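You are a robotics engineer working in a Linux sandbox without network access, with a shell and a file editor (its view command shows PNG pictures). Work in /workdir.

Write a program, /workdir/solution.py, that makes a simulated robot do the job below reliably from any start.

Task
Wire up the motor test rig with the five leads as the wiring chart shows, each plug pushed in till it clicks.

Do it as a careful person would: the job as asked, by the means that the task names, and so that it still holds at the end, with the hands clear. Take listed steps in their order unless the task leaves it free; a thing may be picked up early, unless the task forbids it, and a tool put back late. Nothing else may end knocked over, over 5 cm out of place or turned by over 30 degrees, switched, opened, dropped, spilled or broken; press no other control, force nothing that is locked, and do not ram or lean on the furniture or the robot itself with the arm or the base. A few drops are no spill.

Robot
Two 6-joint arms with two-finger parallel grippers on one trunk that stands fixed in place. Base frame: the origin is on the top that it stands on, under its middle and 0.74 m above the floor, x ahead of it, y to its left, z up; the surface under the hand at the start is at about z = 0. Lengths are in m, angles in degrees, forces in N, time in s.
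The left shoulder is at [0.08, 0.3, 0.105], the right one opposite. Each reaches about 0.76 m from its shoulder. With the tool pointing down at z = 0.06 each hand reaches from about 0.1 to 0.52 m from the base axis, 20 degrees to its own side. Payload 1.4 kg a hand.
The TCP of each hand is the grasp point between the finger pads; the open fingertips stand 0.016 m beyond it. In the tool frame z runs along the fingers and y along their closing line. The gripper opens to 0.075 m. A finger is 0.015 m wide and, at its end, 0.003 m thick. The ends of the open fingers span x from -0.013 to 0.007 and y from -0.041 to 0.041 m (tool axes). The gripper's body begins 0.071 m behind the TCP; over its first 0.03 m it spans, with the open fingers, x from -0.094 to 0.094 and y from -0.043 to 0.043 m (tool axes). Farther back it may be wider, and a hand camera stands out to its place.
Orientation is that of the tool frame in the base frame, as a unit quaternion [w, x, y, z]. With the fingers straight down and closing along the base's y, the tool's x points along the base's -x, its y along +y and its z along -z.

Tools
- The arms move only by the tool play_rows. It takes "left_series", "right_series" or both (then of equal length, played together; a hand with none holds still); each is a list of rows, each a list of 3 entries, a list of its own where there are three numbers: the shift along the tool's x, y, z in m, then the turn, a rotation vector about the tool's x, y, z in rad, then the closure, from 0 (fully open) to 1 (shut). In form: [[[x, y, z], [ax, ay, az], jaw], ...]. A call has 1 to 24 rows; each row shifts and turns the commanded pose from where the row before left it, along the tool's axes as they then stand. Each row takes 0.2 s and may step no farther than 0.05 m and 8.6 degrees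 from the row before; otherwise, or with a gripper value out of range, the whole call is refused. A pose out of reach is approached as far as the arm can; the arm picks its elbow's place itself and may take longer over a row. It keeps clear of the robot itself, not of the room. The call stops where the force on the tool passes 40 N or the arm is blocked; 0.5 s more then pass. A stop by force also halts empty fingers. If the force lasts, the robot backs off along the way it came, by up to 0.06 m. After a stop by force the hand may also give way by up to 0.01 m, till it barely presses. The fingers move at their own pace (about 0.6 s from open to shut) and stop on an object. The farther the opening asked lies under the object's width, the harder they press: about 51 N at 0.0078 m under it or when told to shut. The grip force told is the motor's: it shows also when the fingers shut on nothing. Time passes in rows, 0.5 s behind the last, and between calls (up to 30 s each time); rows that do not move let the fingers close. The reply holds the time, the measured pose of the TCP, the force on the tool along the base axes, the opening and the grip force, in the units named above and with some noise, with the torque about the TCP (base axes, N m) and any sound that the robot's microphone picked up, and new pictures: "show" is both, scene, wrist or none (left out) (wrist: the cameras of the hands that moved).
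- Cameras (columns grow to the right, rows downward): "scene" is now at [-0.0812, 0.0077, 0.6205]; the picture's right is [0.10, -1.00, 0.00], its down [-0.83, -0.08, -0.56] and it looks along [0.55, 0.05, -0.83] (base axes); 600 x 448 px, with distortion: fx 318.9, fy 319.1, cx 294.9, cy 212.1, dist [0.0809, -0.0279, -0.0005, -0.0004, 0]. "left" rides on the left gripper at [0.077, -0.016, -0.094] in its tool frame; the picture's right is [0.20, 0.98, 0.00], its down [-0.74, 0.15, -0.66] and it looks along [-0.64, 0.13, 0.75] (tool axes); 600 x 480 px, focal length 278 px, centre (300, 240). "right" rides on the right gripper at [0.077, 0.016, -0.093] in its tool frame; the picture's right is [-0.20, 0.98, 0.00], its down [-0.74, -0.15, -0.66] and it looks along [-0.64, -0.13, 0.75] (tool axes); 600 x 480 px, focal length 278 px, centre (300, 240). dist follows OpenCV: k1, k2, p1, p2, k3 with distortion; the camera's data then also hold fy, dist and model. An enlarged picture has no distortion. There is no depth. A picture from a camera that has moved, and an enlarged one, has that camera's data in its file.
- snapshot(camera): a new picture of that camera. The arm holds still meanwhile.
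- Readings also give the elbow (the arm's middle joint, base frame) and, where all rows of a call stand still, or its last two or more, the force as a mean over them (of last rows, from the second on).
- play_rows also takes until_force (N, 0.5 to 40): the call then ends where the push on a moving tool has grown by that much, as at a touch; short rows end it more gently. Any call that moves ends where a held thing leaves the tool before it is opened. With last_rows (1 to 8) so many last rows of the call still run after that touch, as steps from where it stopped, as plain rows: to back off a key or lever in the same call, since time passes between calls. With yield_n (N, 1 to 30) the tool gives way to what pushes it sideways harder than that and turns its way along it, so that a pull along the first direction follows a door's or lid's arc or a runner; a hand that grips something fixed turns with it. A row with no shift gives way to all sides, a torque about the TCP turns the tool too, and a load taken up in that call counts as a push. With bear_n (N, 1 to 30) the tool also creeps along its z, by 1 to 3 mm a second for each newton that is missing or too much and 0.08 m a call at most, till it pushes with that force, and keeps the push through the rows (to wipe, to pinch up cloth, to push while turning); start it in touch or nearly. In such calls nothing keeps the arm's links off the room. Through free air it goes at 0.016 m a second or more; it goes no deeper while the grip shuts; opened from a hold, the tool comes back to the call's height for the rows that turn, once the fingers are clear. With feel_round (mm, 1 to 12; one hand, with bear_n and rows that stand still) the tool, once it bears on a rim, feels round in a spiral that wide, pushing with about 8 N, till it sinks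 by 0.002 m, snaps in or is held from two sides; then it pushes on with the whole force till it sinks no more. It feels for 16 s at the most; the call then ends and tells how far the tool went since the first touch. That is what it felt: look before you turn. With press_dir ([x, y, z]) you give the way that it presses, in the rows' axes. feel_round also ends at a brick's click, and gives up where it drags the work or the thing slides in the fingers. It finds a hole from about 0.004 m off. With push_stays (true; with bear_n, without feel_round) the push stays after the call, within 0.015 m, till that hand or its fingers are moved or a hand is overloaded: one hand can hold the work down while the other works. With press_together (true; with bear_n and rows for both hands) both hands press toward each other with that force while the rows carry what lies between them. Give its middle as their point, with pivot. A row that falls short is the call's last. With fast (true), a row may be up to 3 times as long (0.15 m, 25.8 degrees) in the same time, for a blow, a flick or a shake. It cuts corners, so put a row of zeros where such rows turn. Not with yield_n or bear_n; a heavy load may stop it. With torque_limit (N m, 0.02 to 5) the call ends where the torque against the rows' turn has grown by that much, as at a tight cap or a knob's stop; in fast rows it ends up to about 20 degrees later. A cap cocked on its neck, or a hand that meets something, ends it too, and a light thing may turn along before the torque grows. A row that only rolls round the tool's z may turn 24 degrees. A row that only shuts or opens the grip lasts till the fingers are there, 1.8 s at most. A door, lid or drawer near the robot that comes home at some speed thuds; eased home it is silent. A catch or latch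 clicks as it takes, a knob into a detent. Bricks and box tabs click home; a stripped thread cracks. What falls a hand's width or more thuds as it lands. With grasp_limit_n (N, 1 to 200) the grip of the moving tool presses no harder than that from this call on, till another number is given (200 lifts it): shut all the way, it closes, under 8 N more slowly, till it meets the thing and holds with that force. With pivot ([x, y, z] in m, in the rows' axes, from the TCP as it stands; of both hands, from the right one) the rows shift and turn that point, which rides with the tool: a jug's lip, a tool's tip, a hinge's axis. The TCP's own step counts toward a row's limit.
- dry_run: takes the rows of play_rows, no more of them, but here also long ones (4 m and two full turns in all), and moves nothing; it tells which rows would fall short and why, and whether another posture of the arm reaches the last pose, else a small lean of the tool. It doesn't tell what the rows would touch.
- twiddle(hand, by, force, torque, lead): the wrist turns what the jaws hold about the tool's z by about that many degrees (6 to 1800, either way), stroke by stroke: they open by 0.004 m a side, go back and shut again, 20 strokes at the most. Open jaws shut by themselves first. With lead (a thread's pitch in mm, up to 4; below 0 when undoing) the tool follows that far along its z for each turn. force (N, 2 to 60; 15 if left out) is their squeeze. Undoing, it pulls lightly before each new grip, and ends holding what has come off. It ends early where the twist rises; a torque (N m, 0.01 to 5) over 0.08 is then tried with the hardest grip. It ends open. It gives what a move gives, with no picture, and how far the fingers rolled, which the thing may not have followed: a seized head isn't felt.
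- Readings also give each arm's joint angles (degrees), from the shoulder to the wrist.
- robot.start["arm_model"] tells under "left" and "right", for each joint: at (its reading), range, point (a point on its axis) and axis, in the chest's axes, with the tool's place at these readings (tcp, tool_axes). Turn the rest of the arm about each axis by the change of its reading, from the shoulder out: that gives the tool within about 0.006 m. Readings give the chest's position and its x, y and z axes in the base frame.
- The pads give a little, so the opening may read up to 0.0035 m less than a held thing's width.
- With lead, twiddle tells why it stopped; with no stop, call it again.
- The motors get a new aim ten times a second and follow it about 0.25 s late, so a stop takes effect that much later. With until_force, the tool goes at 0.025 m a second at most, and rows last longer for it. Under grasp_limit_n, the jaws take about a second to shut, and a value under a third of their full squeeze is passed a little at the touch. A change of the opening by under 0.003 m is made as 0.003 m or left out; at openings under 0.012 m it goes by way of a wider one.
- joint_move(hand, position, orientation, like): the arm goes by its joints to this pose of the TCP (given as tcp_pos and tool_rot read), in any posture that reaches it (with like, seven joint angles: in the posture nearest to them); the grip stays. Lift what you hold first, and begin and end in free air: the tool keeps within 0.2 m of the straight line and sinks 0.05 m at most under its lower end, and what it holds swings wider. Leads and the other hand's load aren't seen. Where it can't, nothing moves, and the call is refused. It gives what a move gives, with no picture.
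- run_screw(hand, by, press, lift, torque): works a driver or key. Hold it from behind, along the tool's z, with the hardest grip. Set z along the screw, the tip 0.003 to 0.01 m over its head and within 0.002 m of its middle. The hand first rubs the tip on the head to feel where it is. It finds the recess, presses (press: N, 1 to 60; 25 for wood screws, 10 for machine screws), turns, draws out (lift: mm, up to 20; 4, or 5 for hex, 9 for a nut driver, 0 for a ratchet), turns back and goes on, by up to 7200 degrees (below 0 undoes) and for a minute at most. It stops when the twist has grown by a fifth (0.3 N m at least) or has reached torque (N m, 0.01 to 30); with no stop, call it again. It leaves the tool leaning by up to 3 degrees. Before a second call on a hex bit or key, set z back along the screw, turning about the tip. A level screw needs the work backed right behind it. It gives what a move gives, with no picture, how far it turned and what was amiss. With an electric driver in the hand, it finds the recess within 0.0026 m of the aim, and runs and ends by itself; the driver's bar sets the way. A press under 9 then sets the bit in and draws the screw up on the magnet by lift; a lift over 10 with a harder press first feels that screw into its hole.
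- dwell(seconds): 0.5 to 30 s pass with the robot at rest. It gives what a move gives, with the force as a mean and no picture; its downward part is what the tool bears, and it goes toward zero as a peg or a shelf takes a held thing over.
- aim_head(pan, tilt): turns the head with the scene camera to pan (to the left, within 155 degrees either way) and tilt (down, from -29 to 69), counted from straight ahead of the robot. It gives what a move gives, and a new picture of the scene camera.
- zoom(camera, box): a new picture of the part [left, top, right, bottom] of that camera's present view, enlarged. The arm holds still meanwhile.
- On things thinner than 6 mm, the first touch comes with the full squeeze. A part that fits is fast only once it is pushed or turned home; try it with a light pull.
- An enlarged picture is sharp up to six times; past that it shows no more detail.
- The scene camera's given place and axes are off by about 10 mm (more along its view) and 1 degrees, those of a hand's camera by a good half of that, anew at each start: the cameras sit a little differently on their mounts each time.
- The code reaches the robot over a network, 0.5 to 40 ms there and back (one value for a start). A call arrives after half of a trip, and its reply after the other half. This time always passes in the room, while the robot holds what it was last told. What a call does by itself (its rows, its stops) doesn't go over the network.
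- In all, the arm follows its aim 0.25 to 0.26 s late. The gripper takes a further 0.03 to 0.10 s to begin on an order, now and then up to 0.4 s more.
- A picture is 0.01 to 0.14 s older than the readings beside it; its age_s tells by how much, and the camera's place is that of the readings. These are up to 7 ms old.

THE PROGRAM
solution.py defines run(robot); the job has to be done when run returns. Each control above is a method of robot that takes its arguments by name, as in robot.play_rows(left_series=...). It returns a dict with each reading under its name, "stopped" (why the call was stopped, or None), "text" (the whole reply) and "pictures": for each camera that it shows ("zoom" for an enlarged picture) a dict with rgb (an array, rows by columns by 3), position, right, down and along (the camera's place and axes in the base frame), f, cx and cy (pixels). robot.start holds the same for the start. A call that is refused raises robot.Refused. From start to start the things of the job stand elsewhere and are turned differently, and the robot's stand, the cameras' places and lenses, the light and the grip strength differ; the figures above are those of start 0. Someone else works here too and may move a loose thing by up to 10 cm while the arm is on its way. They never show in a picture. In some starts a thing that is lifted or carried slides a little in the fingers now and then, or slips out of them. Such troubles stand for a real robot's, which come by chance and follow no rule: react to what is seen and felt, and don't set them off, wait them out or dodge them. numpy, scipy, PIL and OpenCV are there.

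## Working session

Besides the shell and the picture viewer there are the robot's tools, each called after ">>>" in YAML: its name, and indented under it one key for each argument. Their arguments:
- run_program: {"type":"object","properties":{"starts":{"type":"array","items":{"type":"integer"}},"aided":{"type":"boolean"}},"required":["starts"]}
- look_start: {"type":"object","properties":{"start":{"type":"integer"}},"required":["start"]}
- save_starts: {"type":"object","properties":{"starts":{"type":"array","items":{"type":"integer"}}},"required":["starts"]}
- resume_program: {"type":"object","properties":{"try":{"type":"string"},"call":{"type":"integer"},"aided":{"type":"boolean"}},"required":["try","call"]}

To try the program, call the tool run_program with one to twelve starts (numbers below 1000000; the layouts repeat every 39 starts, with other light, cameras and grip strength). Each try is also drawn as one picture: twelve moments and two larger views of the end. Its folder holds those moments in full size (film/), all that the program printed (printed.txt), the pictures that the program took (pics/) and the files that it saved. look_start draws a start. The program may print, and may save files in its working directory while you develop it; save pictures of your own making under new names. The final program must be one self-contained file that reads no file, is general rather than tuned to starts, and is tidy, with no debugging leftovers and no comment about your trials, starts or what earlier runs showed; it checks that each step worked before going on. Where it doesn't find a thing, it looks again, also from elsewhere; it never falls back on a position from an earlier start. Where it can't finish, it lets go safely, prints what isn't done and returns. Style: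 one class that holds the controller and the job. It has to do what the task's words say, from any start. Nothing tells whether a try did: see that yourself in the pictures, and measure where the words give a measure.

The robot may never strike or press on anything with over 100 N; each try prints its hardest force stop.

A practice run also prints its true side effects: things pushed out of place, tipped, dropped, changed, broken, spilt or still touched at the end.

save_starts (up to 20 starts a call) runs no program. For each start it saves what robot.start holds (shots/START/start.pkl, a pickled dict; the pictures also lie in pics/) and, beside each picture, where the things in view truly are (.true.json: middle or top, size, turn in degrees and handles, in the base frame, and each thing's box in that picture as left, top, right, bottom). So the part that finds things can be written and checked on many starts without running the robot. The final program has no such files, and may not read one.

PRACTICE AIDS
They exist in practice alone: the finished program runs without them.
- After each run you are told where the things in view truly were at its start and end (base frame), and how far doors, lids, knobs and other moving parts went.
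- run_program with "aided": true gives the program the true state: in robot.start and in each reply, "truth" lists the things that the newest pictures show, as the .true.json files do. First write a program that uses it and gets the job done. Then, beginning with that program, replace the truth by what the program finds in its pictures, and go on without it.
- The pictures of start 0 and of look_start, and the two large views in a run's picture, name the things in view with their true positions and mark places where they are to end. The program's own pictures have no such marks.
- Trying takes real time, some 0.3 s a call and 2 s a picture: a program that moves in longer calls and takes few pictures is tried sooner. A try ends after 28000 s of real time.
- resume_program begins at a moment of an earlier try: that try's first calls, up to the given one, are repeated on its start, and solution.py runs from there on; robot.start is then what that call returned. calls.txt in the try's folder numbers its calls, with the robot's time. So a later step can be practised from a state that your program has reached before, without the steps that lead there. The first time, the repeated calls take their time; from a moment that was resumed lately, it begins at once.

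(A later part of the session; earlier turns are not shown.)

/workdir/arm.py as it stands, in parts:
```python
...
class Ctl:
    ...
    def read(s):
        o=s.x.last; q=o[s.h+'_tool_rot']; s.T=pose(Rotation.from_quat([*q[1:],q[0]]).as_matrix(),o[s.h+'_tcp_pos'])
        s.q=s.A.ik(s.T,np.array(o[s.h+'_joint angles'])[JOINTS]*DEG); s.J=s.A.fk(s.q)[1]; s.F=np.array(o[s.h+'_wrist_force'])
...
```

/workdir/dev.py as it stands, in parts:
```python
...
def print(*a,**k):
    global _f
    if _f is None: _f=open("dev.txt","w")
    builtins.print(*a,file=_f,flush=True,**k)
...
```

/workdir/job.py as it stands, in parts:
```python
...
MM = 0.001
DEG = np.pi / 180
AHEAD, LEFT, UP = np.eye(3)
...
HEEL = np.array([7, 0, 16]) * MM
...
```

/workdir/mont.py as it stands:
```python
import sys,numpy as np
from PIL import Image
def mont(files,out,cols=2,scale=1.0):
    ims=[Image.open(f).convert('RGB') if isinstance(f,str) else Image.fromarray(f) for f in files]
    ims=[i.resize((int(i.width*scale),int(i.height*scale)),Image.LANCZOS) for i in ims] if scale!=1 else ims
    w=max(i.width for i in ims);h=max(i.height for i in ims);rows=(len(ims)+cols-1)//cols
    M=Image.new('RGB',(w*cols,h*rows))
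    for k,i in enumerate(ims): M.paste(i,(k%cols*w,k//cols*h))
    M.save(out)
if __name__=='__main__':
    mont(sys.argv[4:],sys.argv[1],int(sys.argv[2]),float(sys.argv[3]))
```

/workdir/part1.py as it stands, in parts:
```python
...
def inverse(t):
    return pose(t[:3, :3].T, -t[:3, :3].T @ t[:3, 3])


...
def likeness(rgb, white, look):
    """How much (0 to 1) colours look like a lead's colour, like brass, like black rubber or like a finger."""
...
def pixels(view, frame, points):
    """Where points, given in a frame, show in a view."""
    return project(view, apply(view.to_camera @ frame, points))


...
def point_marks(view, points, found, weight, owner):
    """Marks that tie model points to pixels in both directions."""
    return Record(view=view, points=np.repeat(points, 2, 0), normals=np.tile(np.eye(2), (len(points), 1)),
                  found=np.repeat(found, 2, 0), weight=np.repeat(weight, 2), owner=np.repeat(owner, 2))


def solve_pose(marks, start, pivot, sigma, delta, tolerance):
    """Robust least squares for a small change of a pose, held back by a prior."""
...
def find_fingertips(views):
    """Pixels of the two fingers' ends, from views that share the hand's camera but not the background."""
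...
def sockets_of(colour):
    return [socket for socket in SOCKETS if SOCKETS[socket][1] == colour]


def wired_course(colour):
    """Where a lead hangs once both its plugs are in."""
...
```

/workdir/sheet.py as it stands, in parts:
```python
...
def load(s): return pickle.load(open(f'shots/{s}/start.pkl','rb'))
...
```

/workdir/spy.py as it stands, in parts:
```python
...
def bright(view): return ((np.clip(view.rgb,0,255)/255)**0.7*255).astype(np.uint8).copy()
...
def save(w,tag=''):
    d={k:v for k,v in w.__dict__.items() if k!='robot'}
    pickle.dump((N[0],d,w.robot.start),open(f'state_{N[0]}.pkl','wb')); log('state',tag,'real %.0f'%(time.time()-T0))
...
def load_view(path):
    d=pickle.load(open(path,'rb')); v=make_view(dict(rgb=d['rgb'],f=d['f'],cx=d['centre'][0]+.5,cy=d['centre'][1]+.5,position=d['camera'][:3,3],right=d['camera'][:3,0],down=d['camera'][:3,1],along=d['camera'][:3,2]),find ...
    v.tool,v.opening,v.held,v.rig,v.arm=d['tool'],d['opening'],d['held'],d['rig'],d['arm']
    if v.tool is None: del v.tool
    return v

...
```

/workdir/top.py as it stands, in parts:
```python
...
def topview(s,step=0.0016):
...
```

```bash
cd /workdir; cat > t15.py <<'E'
import sys; sys.path.insert(0,'/workdir')
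from spy import *
ims=[]
for n in (3,5,9,11,13,15,17,19):
    v=load_view(f'runs/041_start1/views/{n:04d}.pkl'); im=bright(v)
    m=likeness(v.soft,v.white,'finger')>0.5
    o=im.copy(); o[m]=o[m]//2+np.array([0,120,0],np.uint8)
    ims.append(cv2.resize(o,None,fx=.6,fy=.6)); print(n,v.white,v.opening)
Image.fromarray(np.vstack([np.hstack(ims[:4]),np.hstack(ims[4:])])).save('m2.png')
E
python3 t15.py; git -C /workdir status >/dev/null 2>&1; python3 mont.py m.png 3 0.66 $(for s in 20 25 28; do ls runs/041_start$s/dbg/*_top.jpg | head -1; done) $(for s in 4 11 15 24 32; do ls runs/041_start$s/dbg/*_top.jpg | head -1; done)
```

```text
3 [169.3 163.6 154.3] 0.075
5 [169.3 163.6 154.3] 0.075
9 [124.8 116.4 107.9] 0.075
11 [124.8 116.4 107.9] 0.075
13 [124.8 116.4 107.9] 0.075
15 [124.8 116.4 107.9] 0.075
17 [124.8 116.4 107.9] 0.075
19 [124.8 116.4 107.9] 0.075
```

View /workdir/m2.png

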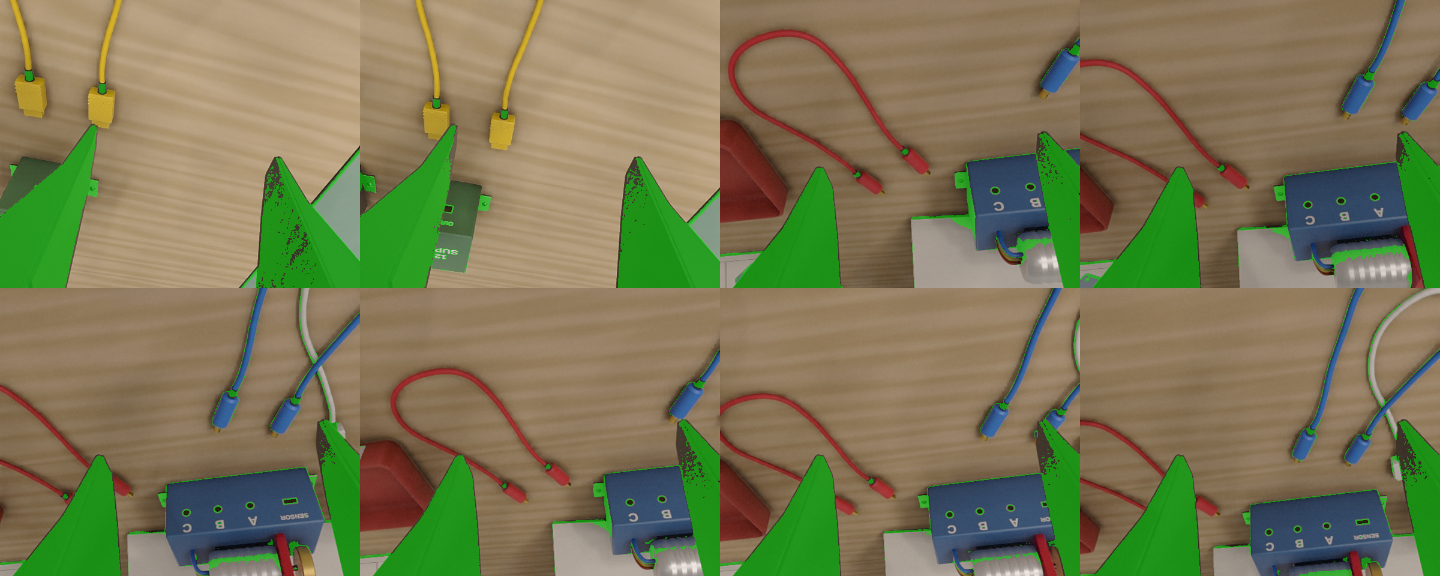

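View /workdir/m.png

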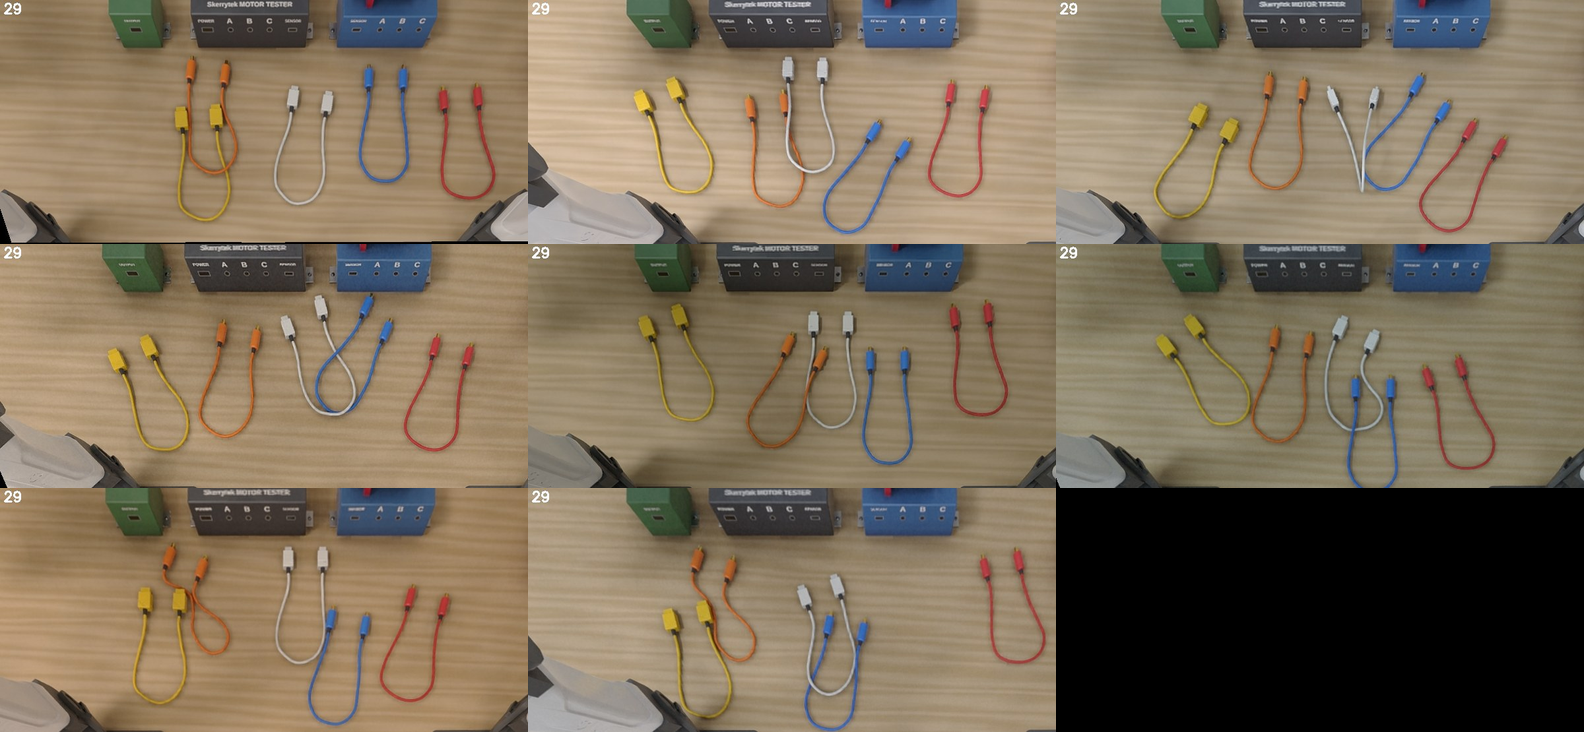

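```bash
cd /workdir; cat > t15.py <<'E'
import sys; sys.path.insert(0,'/workdir')
from spy import *
vs=[load_view(f'runs/041_start1/views/{n:04d}.pkl') for n in (9,11,13,15,17,19)]
for a,b in zip(vs,vs[1:]):
    tips=find_fingertips([a,b]); view=a
    ends = HEEL + np.array([[-0.3, -1.5, -0.3], [-0.3, 1.5, -0.3]]) * MM + np.outer((-0.5, 0.5), view.opening * LEFT)
    print(tips.ravel() if tips is not None else None,pixels(view,view.tool,ends).ravel(),view.f)
    if tips is None: continue
    marks = point_marks(view, ends, tips, np.full(2, 4.0), np.zeros(2))
    mount=inverse(view.tool)@view.camera
    eye, sigma = mount[:3, 3], np.array([8 * MM] * 3 + [0.5 * DEG] * 3)
    delta = solve_pose([marks], view.tool, eye, sigma, np.zeros(6), 100); print(delta/sigma)
E
python3 t15.py; grep -h mount runs/04*/dev.txt | head -40
```

```text
None [142.6 243.1 470.7 186. ] 556.9
None [142.6 243.1 470.7 186. ] 556.9
None [142.6 243.1 470.7 186. ] 556.9
None [142.6 243.1 470.7 186. ] 556.9
None [142.6 243.1 470.7 186. ] 556.9
   5 mount left [ 85.4 -12.2 -99.6] [0.  0.1 0.1]
  11 mount right [  87.2   18.  -100.5] [ 0.   0.  -0.2]
   5 mount left [ 86.3 -22.5 -96.4] [ 0.1  0.  -0.5]
  24 mount left [ 86.1 -22.5 -96. ] [-0. -0.  0.]
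  43 mount left [ 86.5 -22.4 -96.5] [-0. -0.  0.]
   5 mount left [ 74.4 -15.8 -84.4] [ 0.1  0.  -0.3]
  11 mount right [ 77.5   7.9 -93.3] [ 0.  -0.1  0.2]
   5 mount left [ 79.7 -13.7 -88.7] [-0.  -0.   0.2]
  11 mount right [ 77.9  19.5 -84.3] [ 0.   0.1 -0.3]
   5 mount left [ 74.3 -18.2 -90.4] [-0. -0.  0.]
  11 mount right [ 79.8  18.7 -97.5] [-0.   0.1 -0.3]
   5 mount left [ 84.8 -16.9 -94.2] [0.  0.  0.1]
  11 mount right [ 78.7  13.2 -92.6] [-0. -0. -0.]
   5 mount left [ 71.7 -16.8 -82.6] [-0.  -0.1  0.4]
  11 mount right [ 86.2  13.7 -96.3] [ 0.  -0.1  0.1]
   5 mount left [ 77.7 -16.1 -97.3] [-0.   0.  -0.2]
  11 mount right [ 71.7  14.4 -85.9] [-0.1  0.1 -0.6]
   5 mount left [ 72.6 -14.4 -88.2] [-0.   0.  -0.1]
  11 mount right [ 76.2  12.2 -90.7] [ 0.  -0.1  0.3]
   5 mount left [ 87.3 -11.9 -94.8] [ 0.1  0.1 -0.1]
  11 mount right [ 81.   17.7 -98.8] [-0.  0. -0.]
   5 mount left [ 78.6 -14.2 -99.8] [-0.   0.  -0.1]
  11 mount right [  82.5   15.  -100.2] [ 0.  -0.1  0.3]
   5 mount left [ 82.9 -16.1 -89.7] [ 0.  -0.   0.2]
  11 mount right [ 77.2  17.3 -90.8] [ 0.  -0.   0.3]
```

```bash
cd /workdir; python3 mont.py m.png 4 0.5 $(ls runs/041_start28/dbg/*_top.jpg | head -12) $(ls runs/041_start25/dbg/*_top.jpg | head -12); for s in 28 25; do grep -E "FETCH|PRINT|LAY|heard: [^s]|PLUG IN.*flip" runs/041_start$s/dev.txt | sed 's/ grip -24 1 30//; s/FETCH //' | cut -c1-70 | head -24| tr '\n' '|'; echo; done
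```

```text
  30 right blue (-90,-211,-32°) to motor A|  69 left blue (-25,-161,-10°) grip -50 1 30 to tester A|  81 LAY left (-48,-144,14°)|  90 right blue (-41,-142,9°) to tester A| 129 right white (-72,-93,-27°) to motor SENSOR| 160 right white (-93,-59,89° EDGE) to tester SENSOR| 191 right red (-118,-252,-26°) to motor B| 230 right red (-137,-322,-68°) to tester B| 238 PLUG IN right tester B flip| 262 left yellow (-97,159,-26°) to supply OUTPUT| 303 left yellow (-106,77,-48°) to tester POWER| 346 left orange (-55,5,-8°) grip -68 1 30 to tester C| 358 LAY left (-96,16,-23°)| 367 right orange (-98,5,-29°) to tester C| 398 right orange (-49,59,21°) grip -68 1 30 to motor C| 410 LAY right (-72,120,46°)| 419 right orange (-49,80,13°) to motor C| 429 PLUG IN right motor C flip|
  30 right blue (-147,-194,-31°) to motor A|  63 left blue (-74,-99,38°) to tester A|  94 left white (-26,-66,-1°) to motor SENSOR| 125 left white (-26,-11,24°) to tester SENSOR| 156 right red (-61,-261,-9°) to motor B| 189 left red (-66,-318,-35°) to tester B| 197 PLUG IN left tester B flip| 220 left yellow (-57,160,23°) to tester POWER| 251 left yellow (-76,210,48°) to supply OUTPUT| 307 left orange (-84,35,7°) to tester C| 315 PLUG IN left tester C flip| 350 left orange (-44,-4,47°) grip -68 1 30 to motor C| 352 PRINT the orange plug is not where it was| 365 right orange (-32,-18,53°) grip -50 1 15 to motor C| 369 PRINT the orange plug is not where it was| 375 left orange (-28,-10,42°) grip -38 -1 0 to motor C| 386 LAY left False| 397 PRINT no arm can take a orange plug| 404 PRINT no arm can take a orange plug| 411 PRINT no arm can take a orange plug| 418 PRINT no arm can take a orange plug| 425 PRINT no arm can take a orange plug| 432 PRINT no arm can take a orange plug| 435 PRINT not plugged in: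 motor C|
```

View /workdir/m.png

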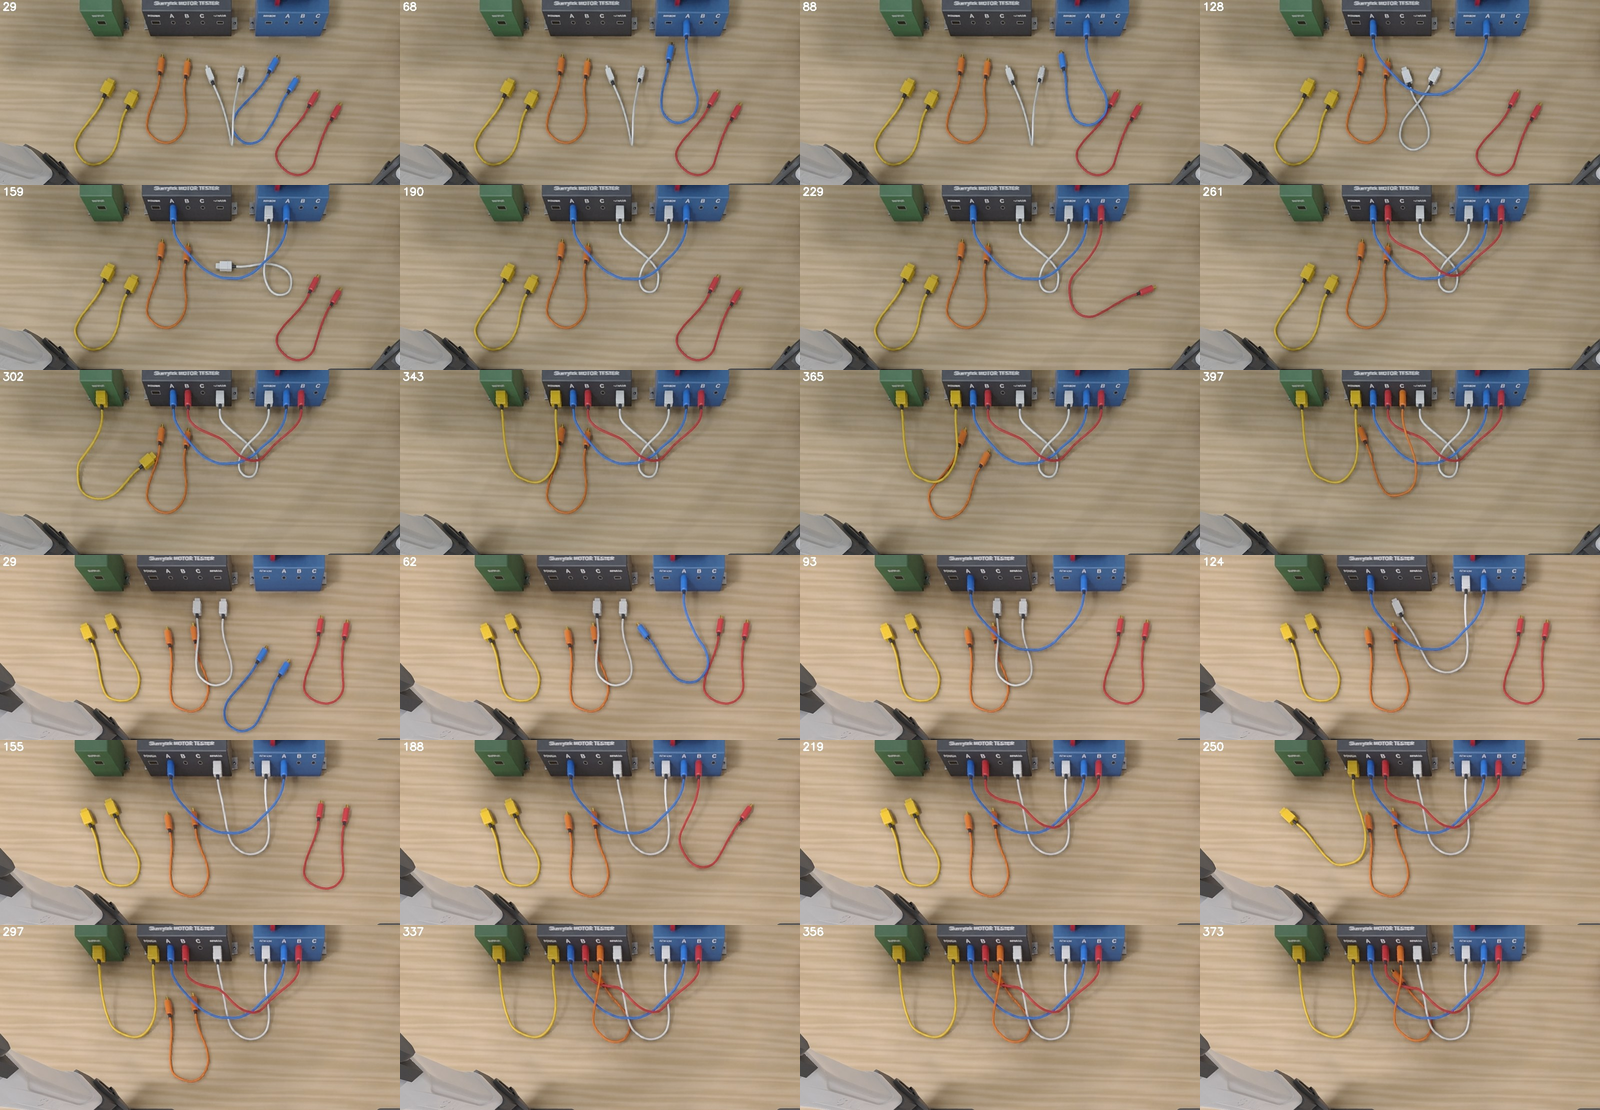

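```bash
cd /workdir; for f in top.py t10.py t13.py t14.py; do echo "== $f"; head -40 $f | cut -c1-220; done; ls shots | tr '\n' ' '
```

```text
== top.py
import sys; sys.path.insert(0,'/workdir')
from job import *
import pickle
from PIL import Image
def topview(s,step=0.0016):
    st=pickle.load(open(f'shots/{s}/start.pkl','rb')); P=st['pictures']['scene']
    K=np.array([[P['f'],0,P['cx']-.5],[0,P.get('fy',P['f']),P['cy']-.5],[0,0,1.]])
    R=np.array([P['right'],P['down'],P['along']])
    xs=np.arange(0.52,0.10,-step); ys=np.arange(0.48,-0.42,-step)
    Y,X=np.meshgrid(ys,xs); pts=np.stack([X,Y,0*X+0.004],-1).reshape(-1,3)
    cam=(pts-np.array(P['position']))@R.T
    uv,_=cv2.projectPoints(cam,np.zeros(3),np.zeros(3),K,np.array(P.get('dist',[0]*5),float))
    uv=uv.reshape(len(xs),len(ys),2).astype(np.float32)
    im=cv2.remap(P['rgb'],uv[...,0],uv[...,1],cv2.INTER_CUBIC)
    im=((im/255.)**0.75*255).astype(np.uint8)
    cv2.putText(im,str(s),(5,20),0,0.7,(255,255,255),2)
    return im
if __name__=='__main__':
    ims=[topview(int(s)) for s in sys.argv[1:]]
    while len(ims)%3: ims.append(0*ims[0])
    Image.fromarray(np.vstack([np.hstack(ims[i:i+3]) for i in range(0,len(ims),3)])).save('m.png')
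== t10.py
import json,glob,pickle,sys
import numpy as np
from job import *
np.set_printoptions(precision=0,suppress=True,linewidth=200)
def plugs(s):
    T=json.load(open(glob.glob(f'shots/{s}/pics/*scene.true.json')[0]))['things']; out={}
    for c in PLUGS:
        ps=[]
        for t in T:
            if t['name']==c+' plug':
                yaw=((t['yaw']+90+90)%180-90)*DEG
                ps.append(pose(turn(yaw*UP),t['centre'])@shift((0.008,0,0)))
        out[c]=sorted(ps,key=lambda p:-p[1,3])
    return out
if __name__=='__main__':
  for s in range(39):
    st=pickle.load(open(f'shots/{s}/start.pkl','rb')); ch=[make_chain(st,h) for h in('left','right')]
    P=plugs(s); line=f'{s:2d} '
    for c in ('yellow','orange','white','blue','red'):
        line+=' '+c[0]
        for k,p in enumerate(P[c]):
            g=grip_pose(p,c)
            sl=[min(slack(a,shift(z*UP)@g) for z in(0,0.06,0.11))/DEG for a in ch]
            line+='(%3.0f,%4.0f,%3.0f)%s%s'%(p[0,3]*1e3,p[1,3]*1e3,heading(p)/DEG,'L' if sl[0]>5 else '-','R' if sl[1]>5 else '-') if k==0 else '%s%s'%('L' if sl[0]>5 else '-','R' if sl[1]>5 else '-')
    print(line)
  print(ch[0].limits/DEG)
== t13.py
from t10 import *
res=[]
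for s in range(39):
    T=json.load(open(glob.glob(f'shots/{s}/pics/*scene.true.json')[0]))['things']
    for f in ('left','right'): T+=json.load(open(glob.glob(f'shots/{s}/pics/*{f}.true.json')[0]))['things']
    P=plugs(s); seen=set()
    for t in T:
        if 'plug' in t['name'] or 'lead' in t['name'] or t['name'] in seen: continue
        seen.add(t['name'])
        c=np.array(t['centre']); sz=np.array(t['size']); F=pose(turn(t['yaw']*DEG*UP),c)
        d=min(clearance(apply(inverse(F)@grip_pose(p,k),hand_points(0.03)),np.array([[-sz/2,sz/2]])) for k in P for p in P[k])
        res.append((round(d*1e3),s,t['name'],c*1e3,sz*1e3,t['yaw']))
for r in sorted(res,key=lambda r:r[0])[:8]: print(r)
print({r[2] for r in res})
== t14.py
from spy import *
import spy
job.best_fit=job.best_fit.__wrapped__
import re
nums=lambda s:[float(x) for x in re.findall(r'-?\d+\.?\d*',s)]
ims=[]
for d,n,c in (('24',165,'red'),('24',197,'red'),('24',320,'orange'),('2',297,'white'),('28',264,'orange'),('28',439,'orange')):
    v=load_view(f'runs/038_start{d}/views/{n:04d}.pkl')
    l=[l for l in open(f'runs/038_start{d}/dev.txt') if l.split()[0]==str(n) and ' plug ' in l][0]; q=nums(l)[2:]
    p=pose(Rotation.from_euler('xyz',q[3:6],degrees=True).as_matrix(),np.array(q[:3])*MM)
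    p=levelled(v.tool@inverse(grip_pose(np.eye(4),c))); p=shift(-0.014*UP)@p
    t=time.time(); f=job.best_fit(v,p,c,(4,4,4,3,3,4),0.01); s=''
    if c=='white':
        g=job.best_fit(v,toppled(p,c),c,(4,4,4,10,3,4),0.01); s=g.agree; f=g
    print(d,n,c,'%.2f'%f.agree,s,twist(p,f.pose)*([1e3]*3+[57.3]*3),'%.2f s'%(time.time()-t))
0 1 10 11 12 13 14 15 16 17 18 19 2 20 21 22 23 24 25 26 27 28 29 3 30 31 32 33 34 35 36 37 38 4 5 6 7 8 9 
```

```bash
cd /workdir; cat > t16.py <<'E'
from top import *
import json,glob
from t10 import plugs
def rig_of(s):
    T=json.load(open(glob.glob(f'shots/{s}/pics/*scene.true.json')[0]))['things']
    return [ (t['name'],t['centre'],t['size'],t['yaw']) for t in T if 'plug' not in t['name'] and 'lead' not in t['name']]
if __name__=='__main__':
    print(rig_of(0))
E
python3 t16.py | cut -c1-1500
```

```text
[('scrap tray', [0.357, -0.42, 0.015], [0.12, 0.1, 0.03], -90.0)]
```

```bash
cd /workdir; cat > t16.py <<'E'
from top import *
ims=[]
for s in range(39):
    im=topview(s,0.0022)[25:,30:-10].copy(); cv2.putText(im,str(s),(5,20),0,0.7,(255,255,255),2); ims.append(im)
ims.append(0*ims[0])
Image.fromarray(np.vstack([np.hstack(ims[i:i+5]) for i in range(0,40,5)])).save('m.png'); print(ims[0].shape)
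E
python3 t16.py
```

```text
(166, 370, 3)
```

View /workdir/m.png

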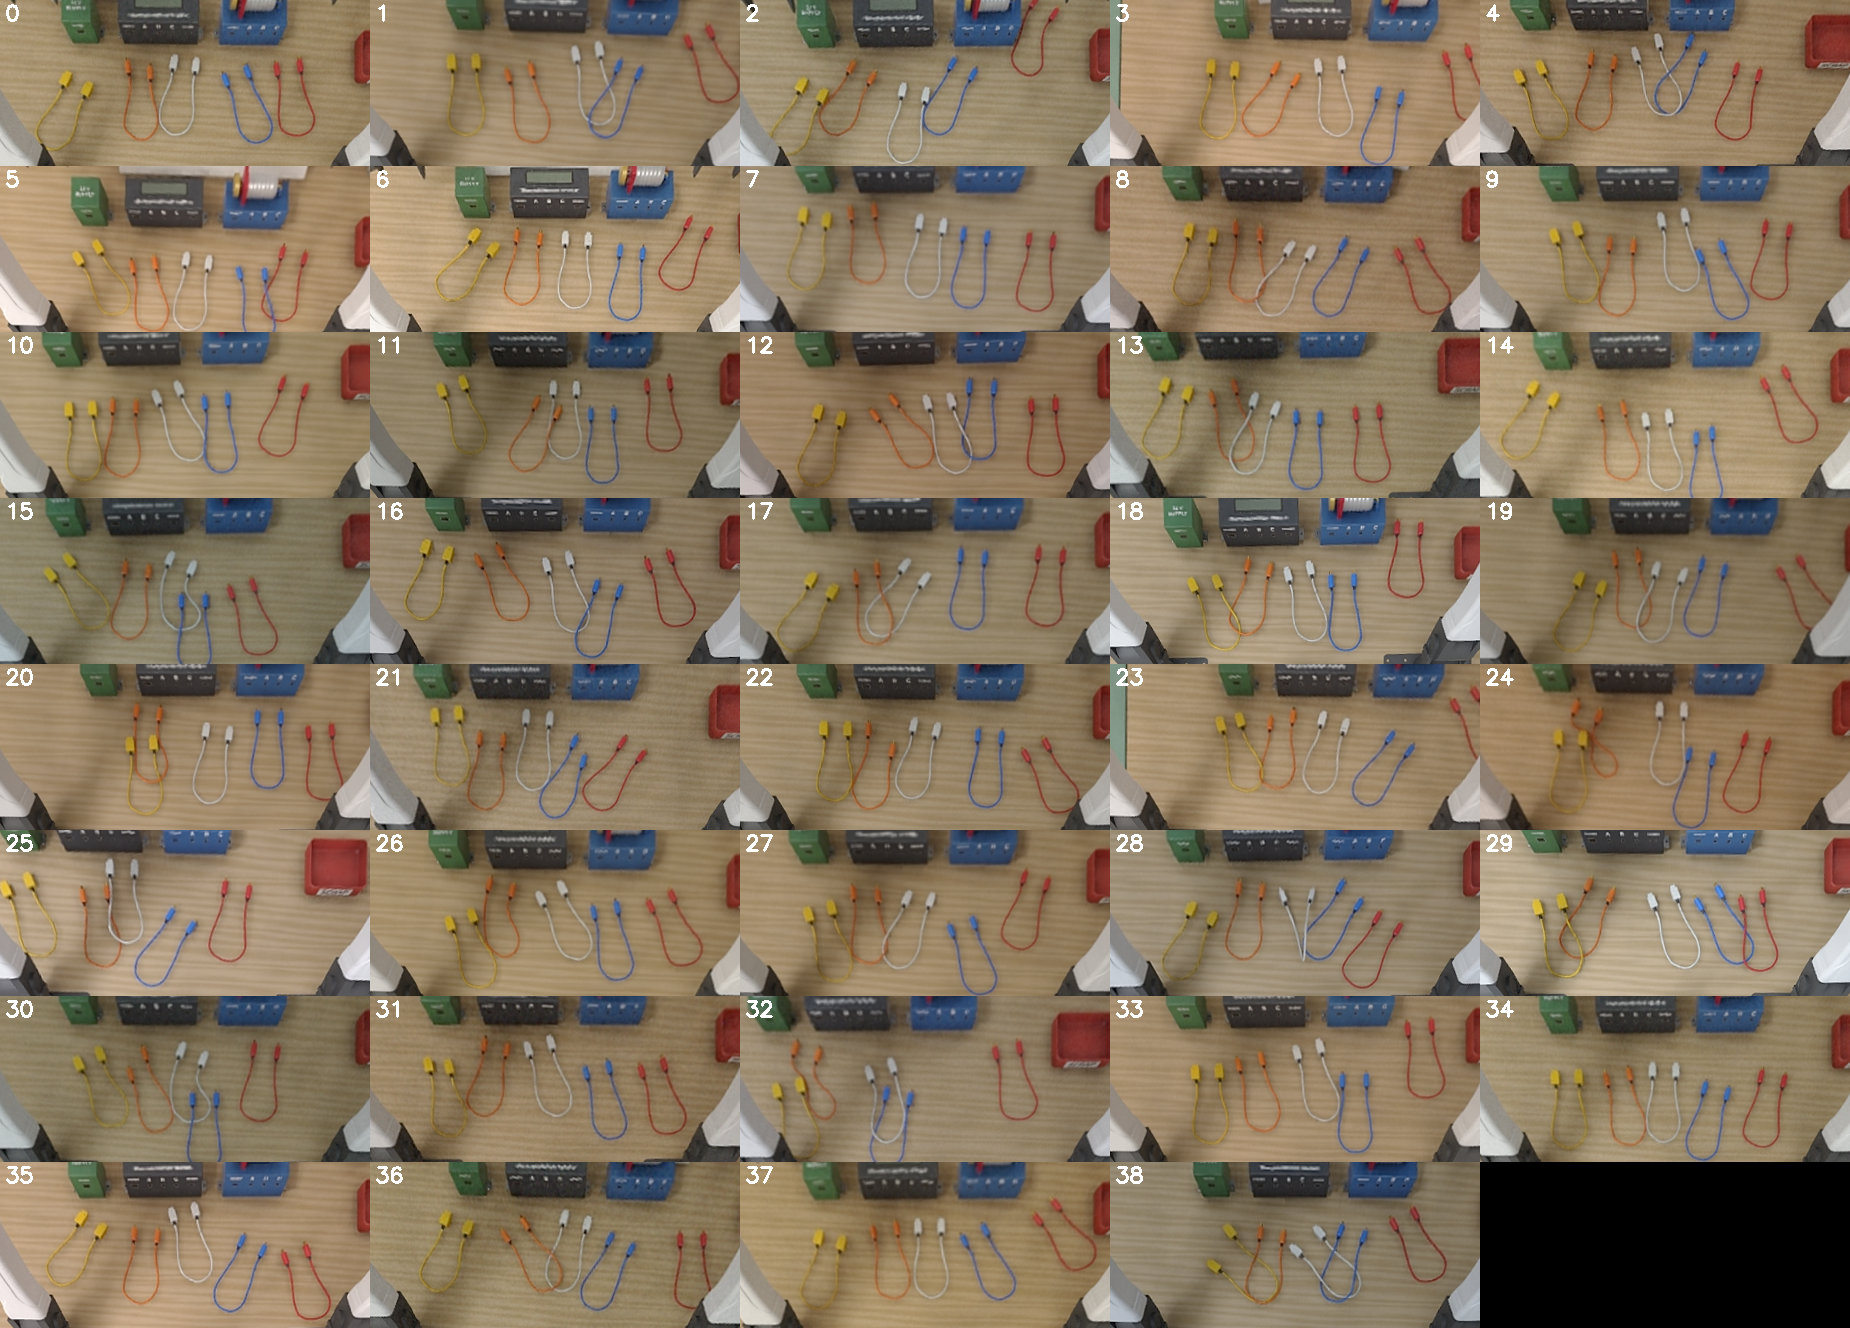

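```bash
cd /workdir; for s in 4 11 15 24 32 20; do echo "== $s"; grep -E "FETCH|PRINT|LAY|heard: [^s]|PLUG IN.*flip" runs/041_start$s/dev.txt | sed 's/ grip -24 1 30//; s/FETCH //; s/left /L /; s/right /R /; s/tester /t/; s/motor /m/; s/ to / /; s/PLUG IN . //' | cut -c1-60 | head -30| tr '\n' '|' | tr -s ' '; echo; done; python3 mont.py m.png 4 0.5 $(ls runs/041_start4/dbg/*_top.jpg | head -16) $(ls runs/041_start20/dbg/*_top.jpg | head -12)
```

```text
== 4
 30 L orange (-64,-9,-10°) tC| 61 L orange (-48,51,21°) mC| 71 mC flip| 94 R blue (-52,-208,-22°) grip -50 1 30 mA| 107 LAY R (-72,-264,-52°)| 116 R blue (-79,-265,-53°) mA| 171 L blue (-16,-179,-25°) grip -50 1 30 tA| 183 LAY L (-88,-16,53°)| 192 R blue (-67,-25,76°) grip -68 1 30 tA| 194 PRINT the blue plug is not where it was| 200 L blue (-67,-25,76°) grip -24 1 0 tA| 209 PRINT the fingers did not close on the blue plug| 217 L blue (-82,-20,84°) grip -2 -1 30 tA| 243 LAY L (-112,-16,59°)| 253 R blue (-109,-11,93°) tA| 305 LAY R (-88,8,57°)| 314 L blue (-83,4,83°) grip -24 1 0 tA| 328 LAY L (-88,8,57°)| 337 R blue (-85,10,87°) grip -13 1 30 tA| 386 LAY R (-56,-80,34°)| 395 L blue (-60,-77,31°) tA| 426 R white (-17,-102,12°) mSENSOR| 442 PRINT the white plug sits too far back in the fingers| 446 LAY R (-48,-120,0°)| 455 L white (-50,-122,7°) mSENSOR| 486 L white (-40,-55,11°) tSENSOR| 495 PRINT the white plug is not seen between the fingers| 497 LAY L (-48,-104,16°)| 506 R white (-37,-89,8°) tSENSOR| 565 R red (-76,-281,-16°) mB|
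== 11
 30 R blue (-96,-189,0°) mA| 61 R white (-41,-104,-2°) mSENSOR| 92 L white (-40,-50,4°) tSENSOR| 133 L orange (-73,-18,-22°) tC| 166 R orange (-124,-116,-59°) grip -24 1 15 mC| 176 LAY R (-48,-104,-24°)| 184 R blue (-92,-102,47°) tA| 192 PRINT the R arm was stopped: stopped in row 6 (right ha| 201 R orange (-46,-98,-22°) mC| 235 L blue (-72,-95,44°) tA| 268 R red (-31,-263,6°) grip -50 1 30 mB| 278 LAY R (-64,-256,26°)| 287 R red (-63,-252,30°) mB| 334 R red (-27,-317,-20°) tB| 342 tB flip| 365 L yellow (-31,153,18°) tPOWER| 404 L yellow (-50,203,38°) supply OUTPUT|
== 15
 30 L blue (-137,-73,0°) tA| 61 L blue (-160,-145,-66°) mA| 92 L white (-9,-57,-7°) tSENSOR| 131 R white (-11,-90,1°) grip -50 1 30 mSENSOR| 142 LAY R (-48,-128,-22°)| 151 L white (-57,-140,-39°) mSENSOR| 182 L orange (-72,-4,-10°) grip -50 1 30 tC| 192 LAY L (-104,8,-24°)| 201 L orange (-104,6,-19°) tC| 232 R orange (-62,59,29°) mC| 240 mC flip| 263 R red (-106,-229,18°) mB| 294 R red (-122,-164,58°) grip -50 1 30 tB| 307 LAY R (-48,-104,34°)| 316 L red (-40,-109,33°) tB| 347 L yellow (-48,176,35°) tPOWER| 378 L yellow (-78,219,51°) supply OUTPUT|
== 24
 30 L white (-27,-57,0°) tSENSOR| 63 R white (-27,-108,-0°) mSENSOR| 94 R blue (-128,-174,-11°) mA| 125 R blue (-100,-87,52°) tA| 156 R red (-86,-243,-15°) mB| 187 R red (-90,-311,-44°) tB| 195 tB flip| 196 PRINT the red plug is not seen between the fingers| 199 LAY R (-48,-256,-14°)| 208 L red (-42,-261,-14°) tB| 216 tB flip| 239 L orange (-43,70,-21°) tC| 270 R orange (-71,69,25°) mC| 278 mC flip| 301 L yellow (-91,159,-2°) supply OUTPUT| 332 L yellow (-77,84,-38°) tPOWER|
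== 32
 30 L white (-86,-35,19°) tSENSOR| 61 L white (-48,-106,-3°) mSENSOR| 100 L blue (-138,-128,-11°) mA| 141 L blue (-122,-60,64°) grip -24 1 0 tA| 151 LAY L (-80,-80,38°)| 160 L blue (-81,-80,43°) tA| 193 L orange (-44,70,-17°) tC| 224 L orange (-70,85,30°) mC| 232 mC flip| 255 R red (-41,-309,13°) mB| 286 L red (-35,-361,-35°) tB| 294 tB flip| 318 L yellow (-111,115,14°) tPOWER| 349 L yellow (-117,176,62°) supply OUTPUT|
== 20
 30 R white (-77,-117,-9°) mSENSOR| 61 R white (-63,-58,32°) tSENSOR| 92 R blue (-38,-178,-2°) mA| 123 R blue (-30,-235,-2°) tA| 131 tA flip| 154 L orange (-25,89,-7°) tC| 162 tC flip| 193 R orange (-58,20,54°) grip -68 1 30 mC| 205 LAY R (-48,88,35°)| 214 L orange (-19,48,59°) grip -56 -1 0 mC| 222 # ['heard: pop']| 283 LAY L (-48,88,35°)| 293 L orange (-48,79,26°) tC| 301 tC flip| 324 R orange (-9,-42,9°) grip -50 1 30 mC| 336 LAY R (-48,-112,-27°)| 344 R red (-71,-290,6°) mB| 409 R red (-67,-345,-42°) tB| 417 tB flip| 449 R orange (-36,-99,-44°) mC| 454 # ['heard: pop']| 488 L yellow (-101,106,4°) supply OUTPUT| 519 L yellow (-91,43,-50°) tPOWER| 577 PRINT a white plug is not in sight| 589 R white (-23,-109,129°) grip -2 -1 30 tSENSOR| 598 PRINT the fingers did not close on the white plug| 618 PRINT no arm can take a white plug| 632 PRINT no arm can take a white plug| 643 PRINT no arm can take a white plug| 654 PRINT no arm can take a white plug|
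```

View /workdir/m.png

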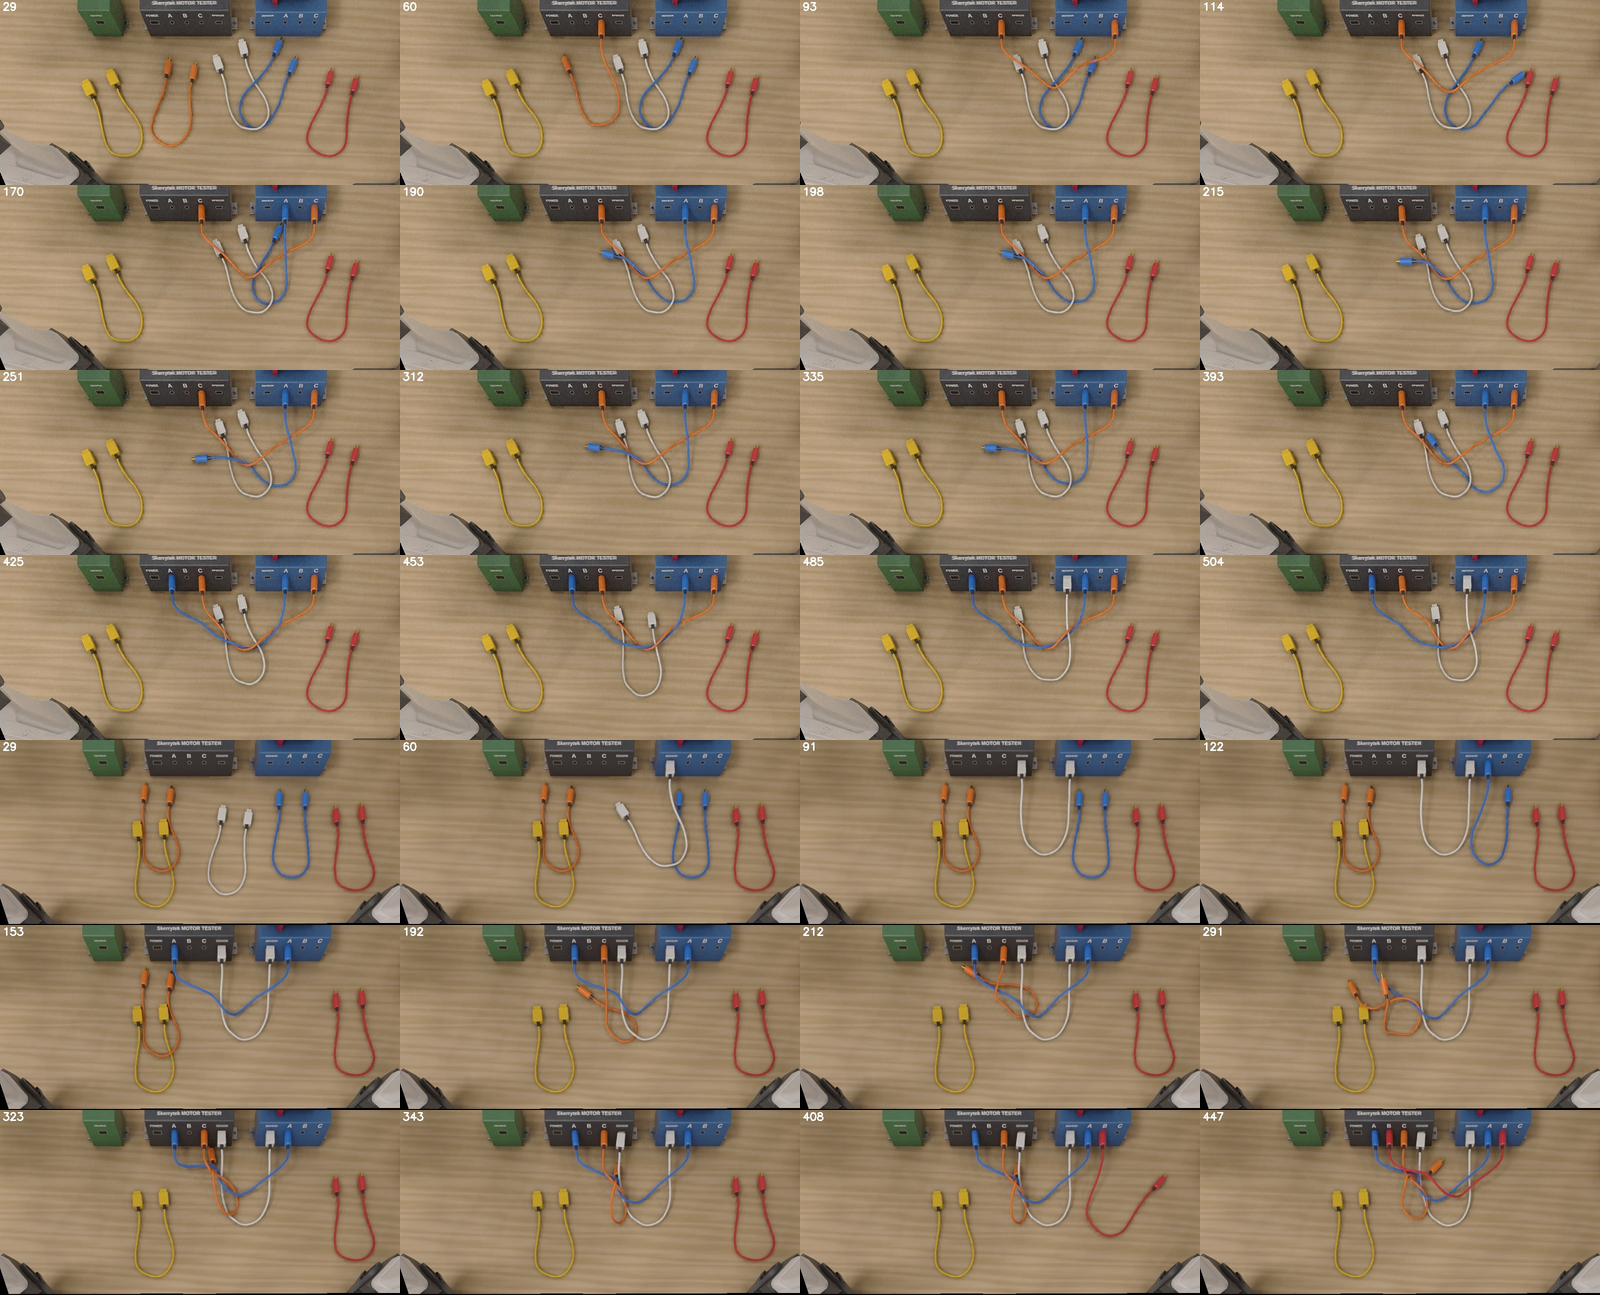

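```bash
cd /workdir; cat > t17.py <<'E'
import sys; sys.path.insert(0,'/workdir')
from spy import *
import re
im=np.zeros((2,3,300,520,3),np.uint8)
P=lambda p:(int((0.22-p[1])*1e3),int((0.01-p[0])*1e3))
slot=dict(blue=(0,0),orange=(0,1),red=(0,2),white=(1,0),yellow=(1,1))
for d in sorted(glob.glob('runs/04[01]_start*')):
    fs=sorted(glob.glob(d+'/state_*.pkl'),key=lambda f:int(re.findall(r'state_(\d+)',f)[0]))
    log_=open(d+'/dev.txt').read(); done=set()
    for f in fs:
        n,D,_=pickle.load(open(f,'rb'))
        if not any(a.held for a in D['arms']): continue
        for l in D['leads']:
            ss=sockets_of(l.colour)
            if all(s in D['seated'] for s in ss) and l.colour not in done:
                done.add(l.colour)
                flip=any(f'{s} flip' in log_ for s in ss)
                for p in l.trace:
                    u,v=P(p)
                    if 0<=v<300 and 0<=u<520: im[slot[l.colour]][v,u]=(255,60,60) if flip else (60,160,255)
for c,k in slot.items():
    for p in wired_course(c): cv2.circle(im[k],P(p),1,(0,255,0),-1)
    for x in np.arange(0,-0.3,-0.05): cv2.line(im[k],P((x,0.22)),P((x,-0.3)),(60,60,60),1)
Image.fromarray(np.vstack([np.hstack(r) for r in im])).save('m.png')
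E
python3 t17.py
```

```text
(no output)
```

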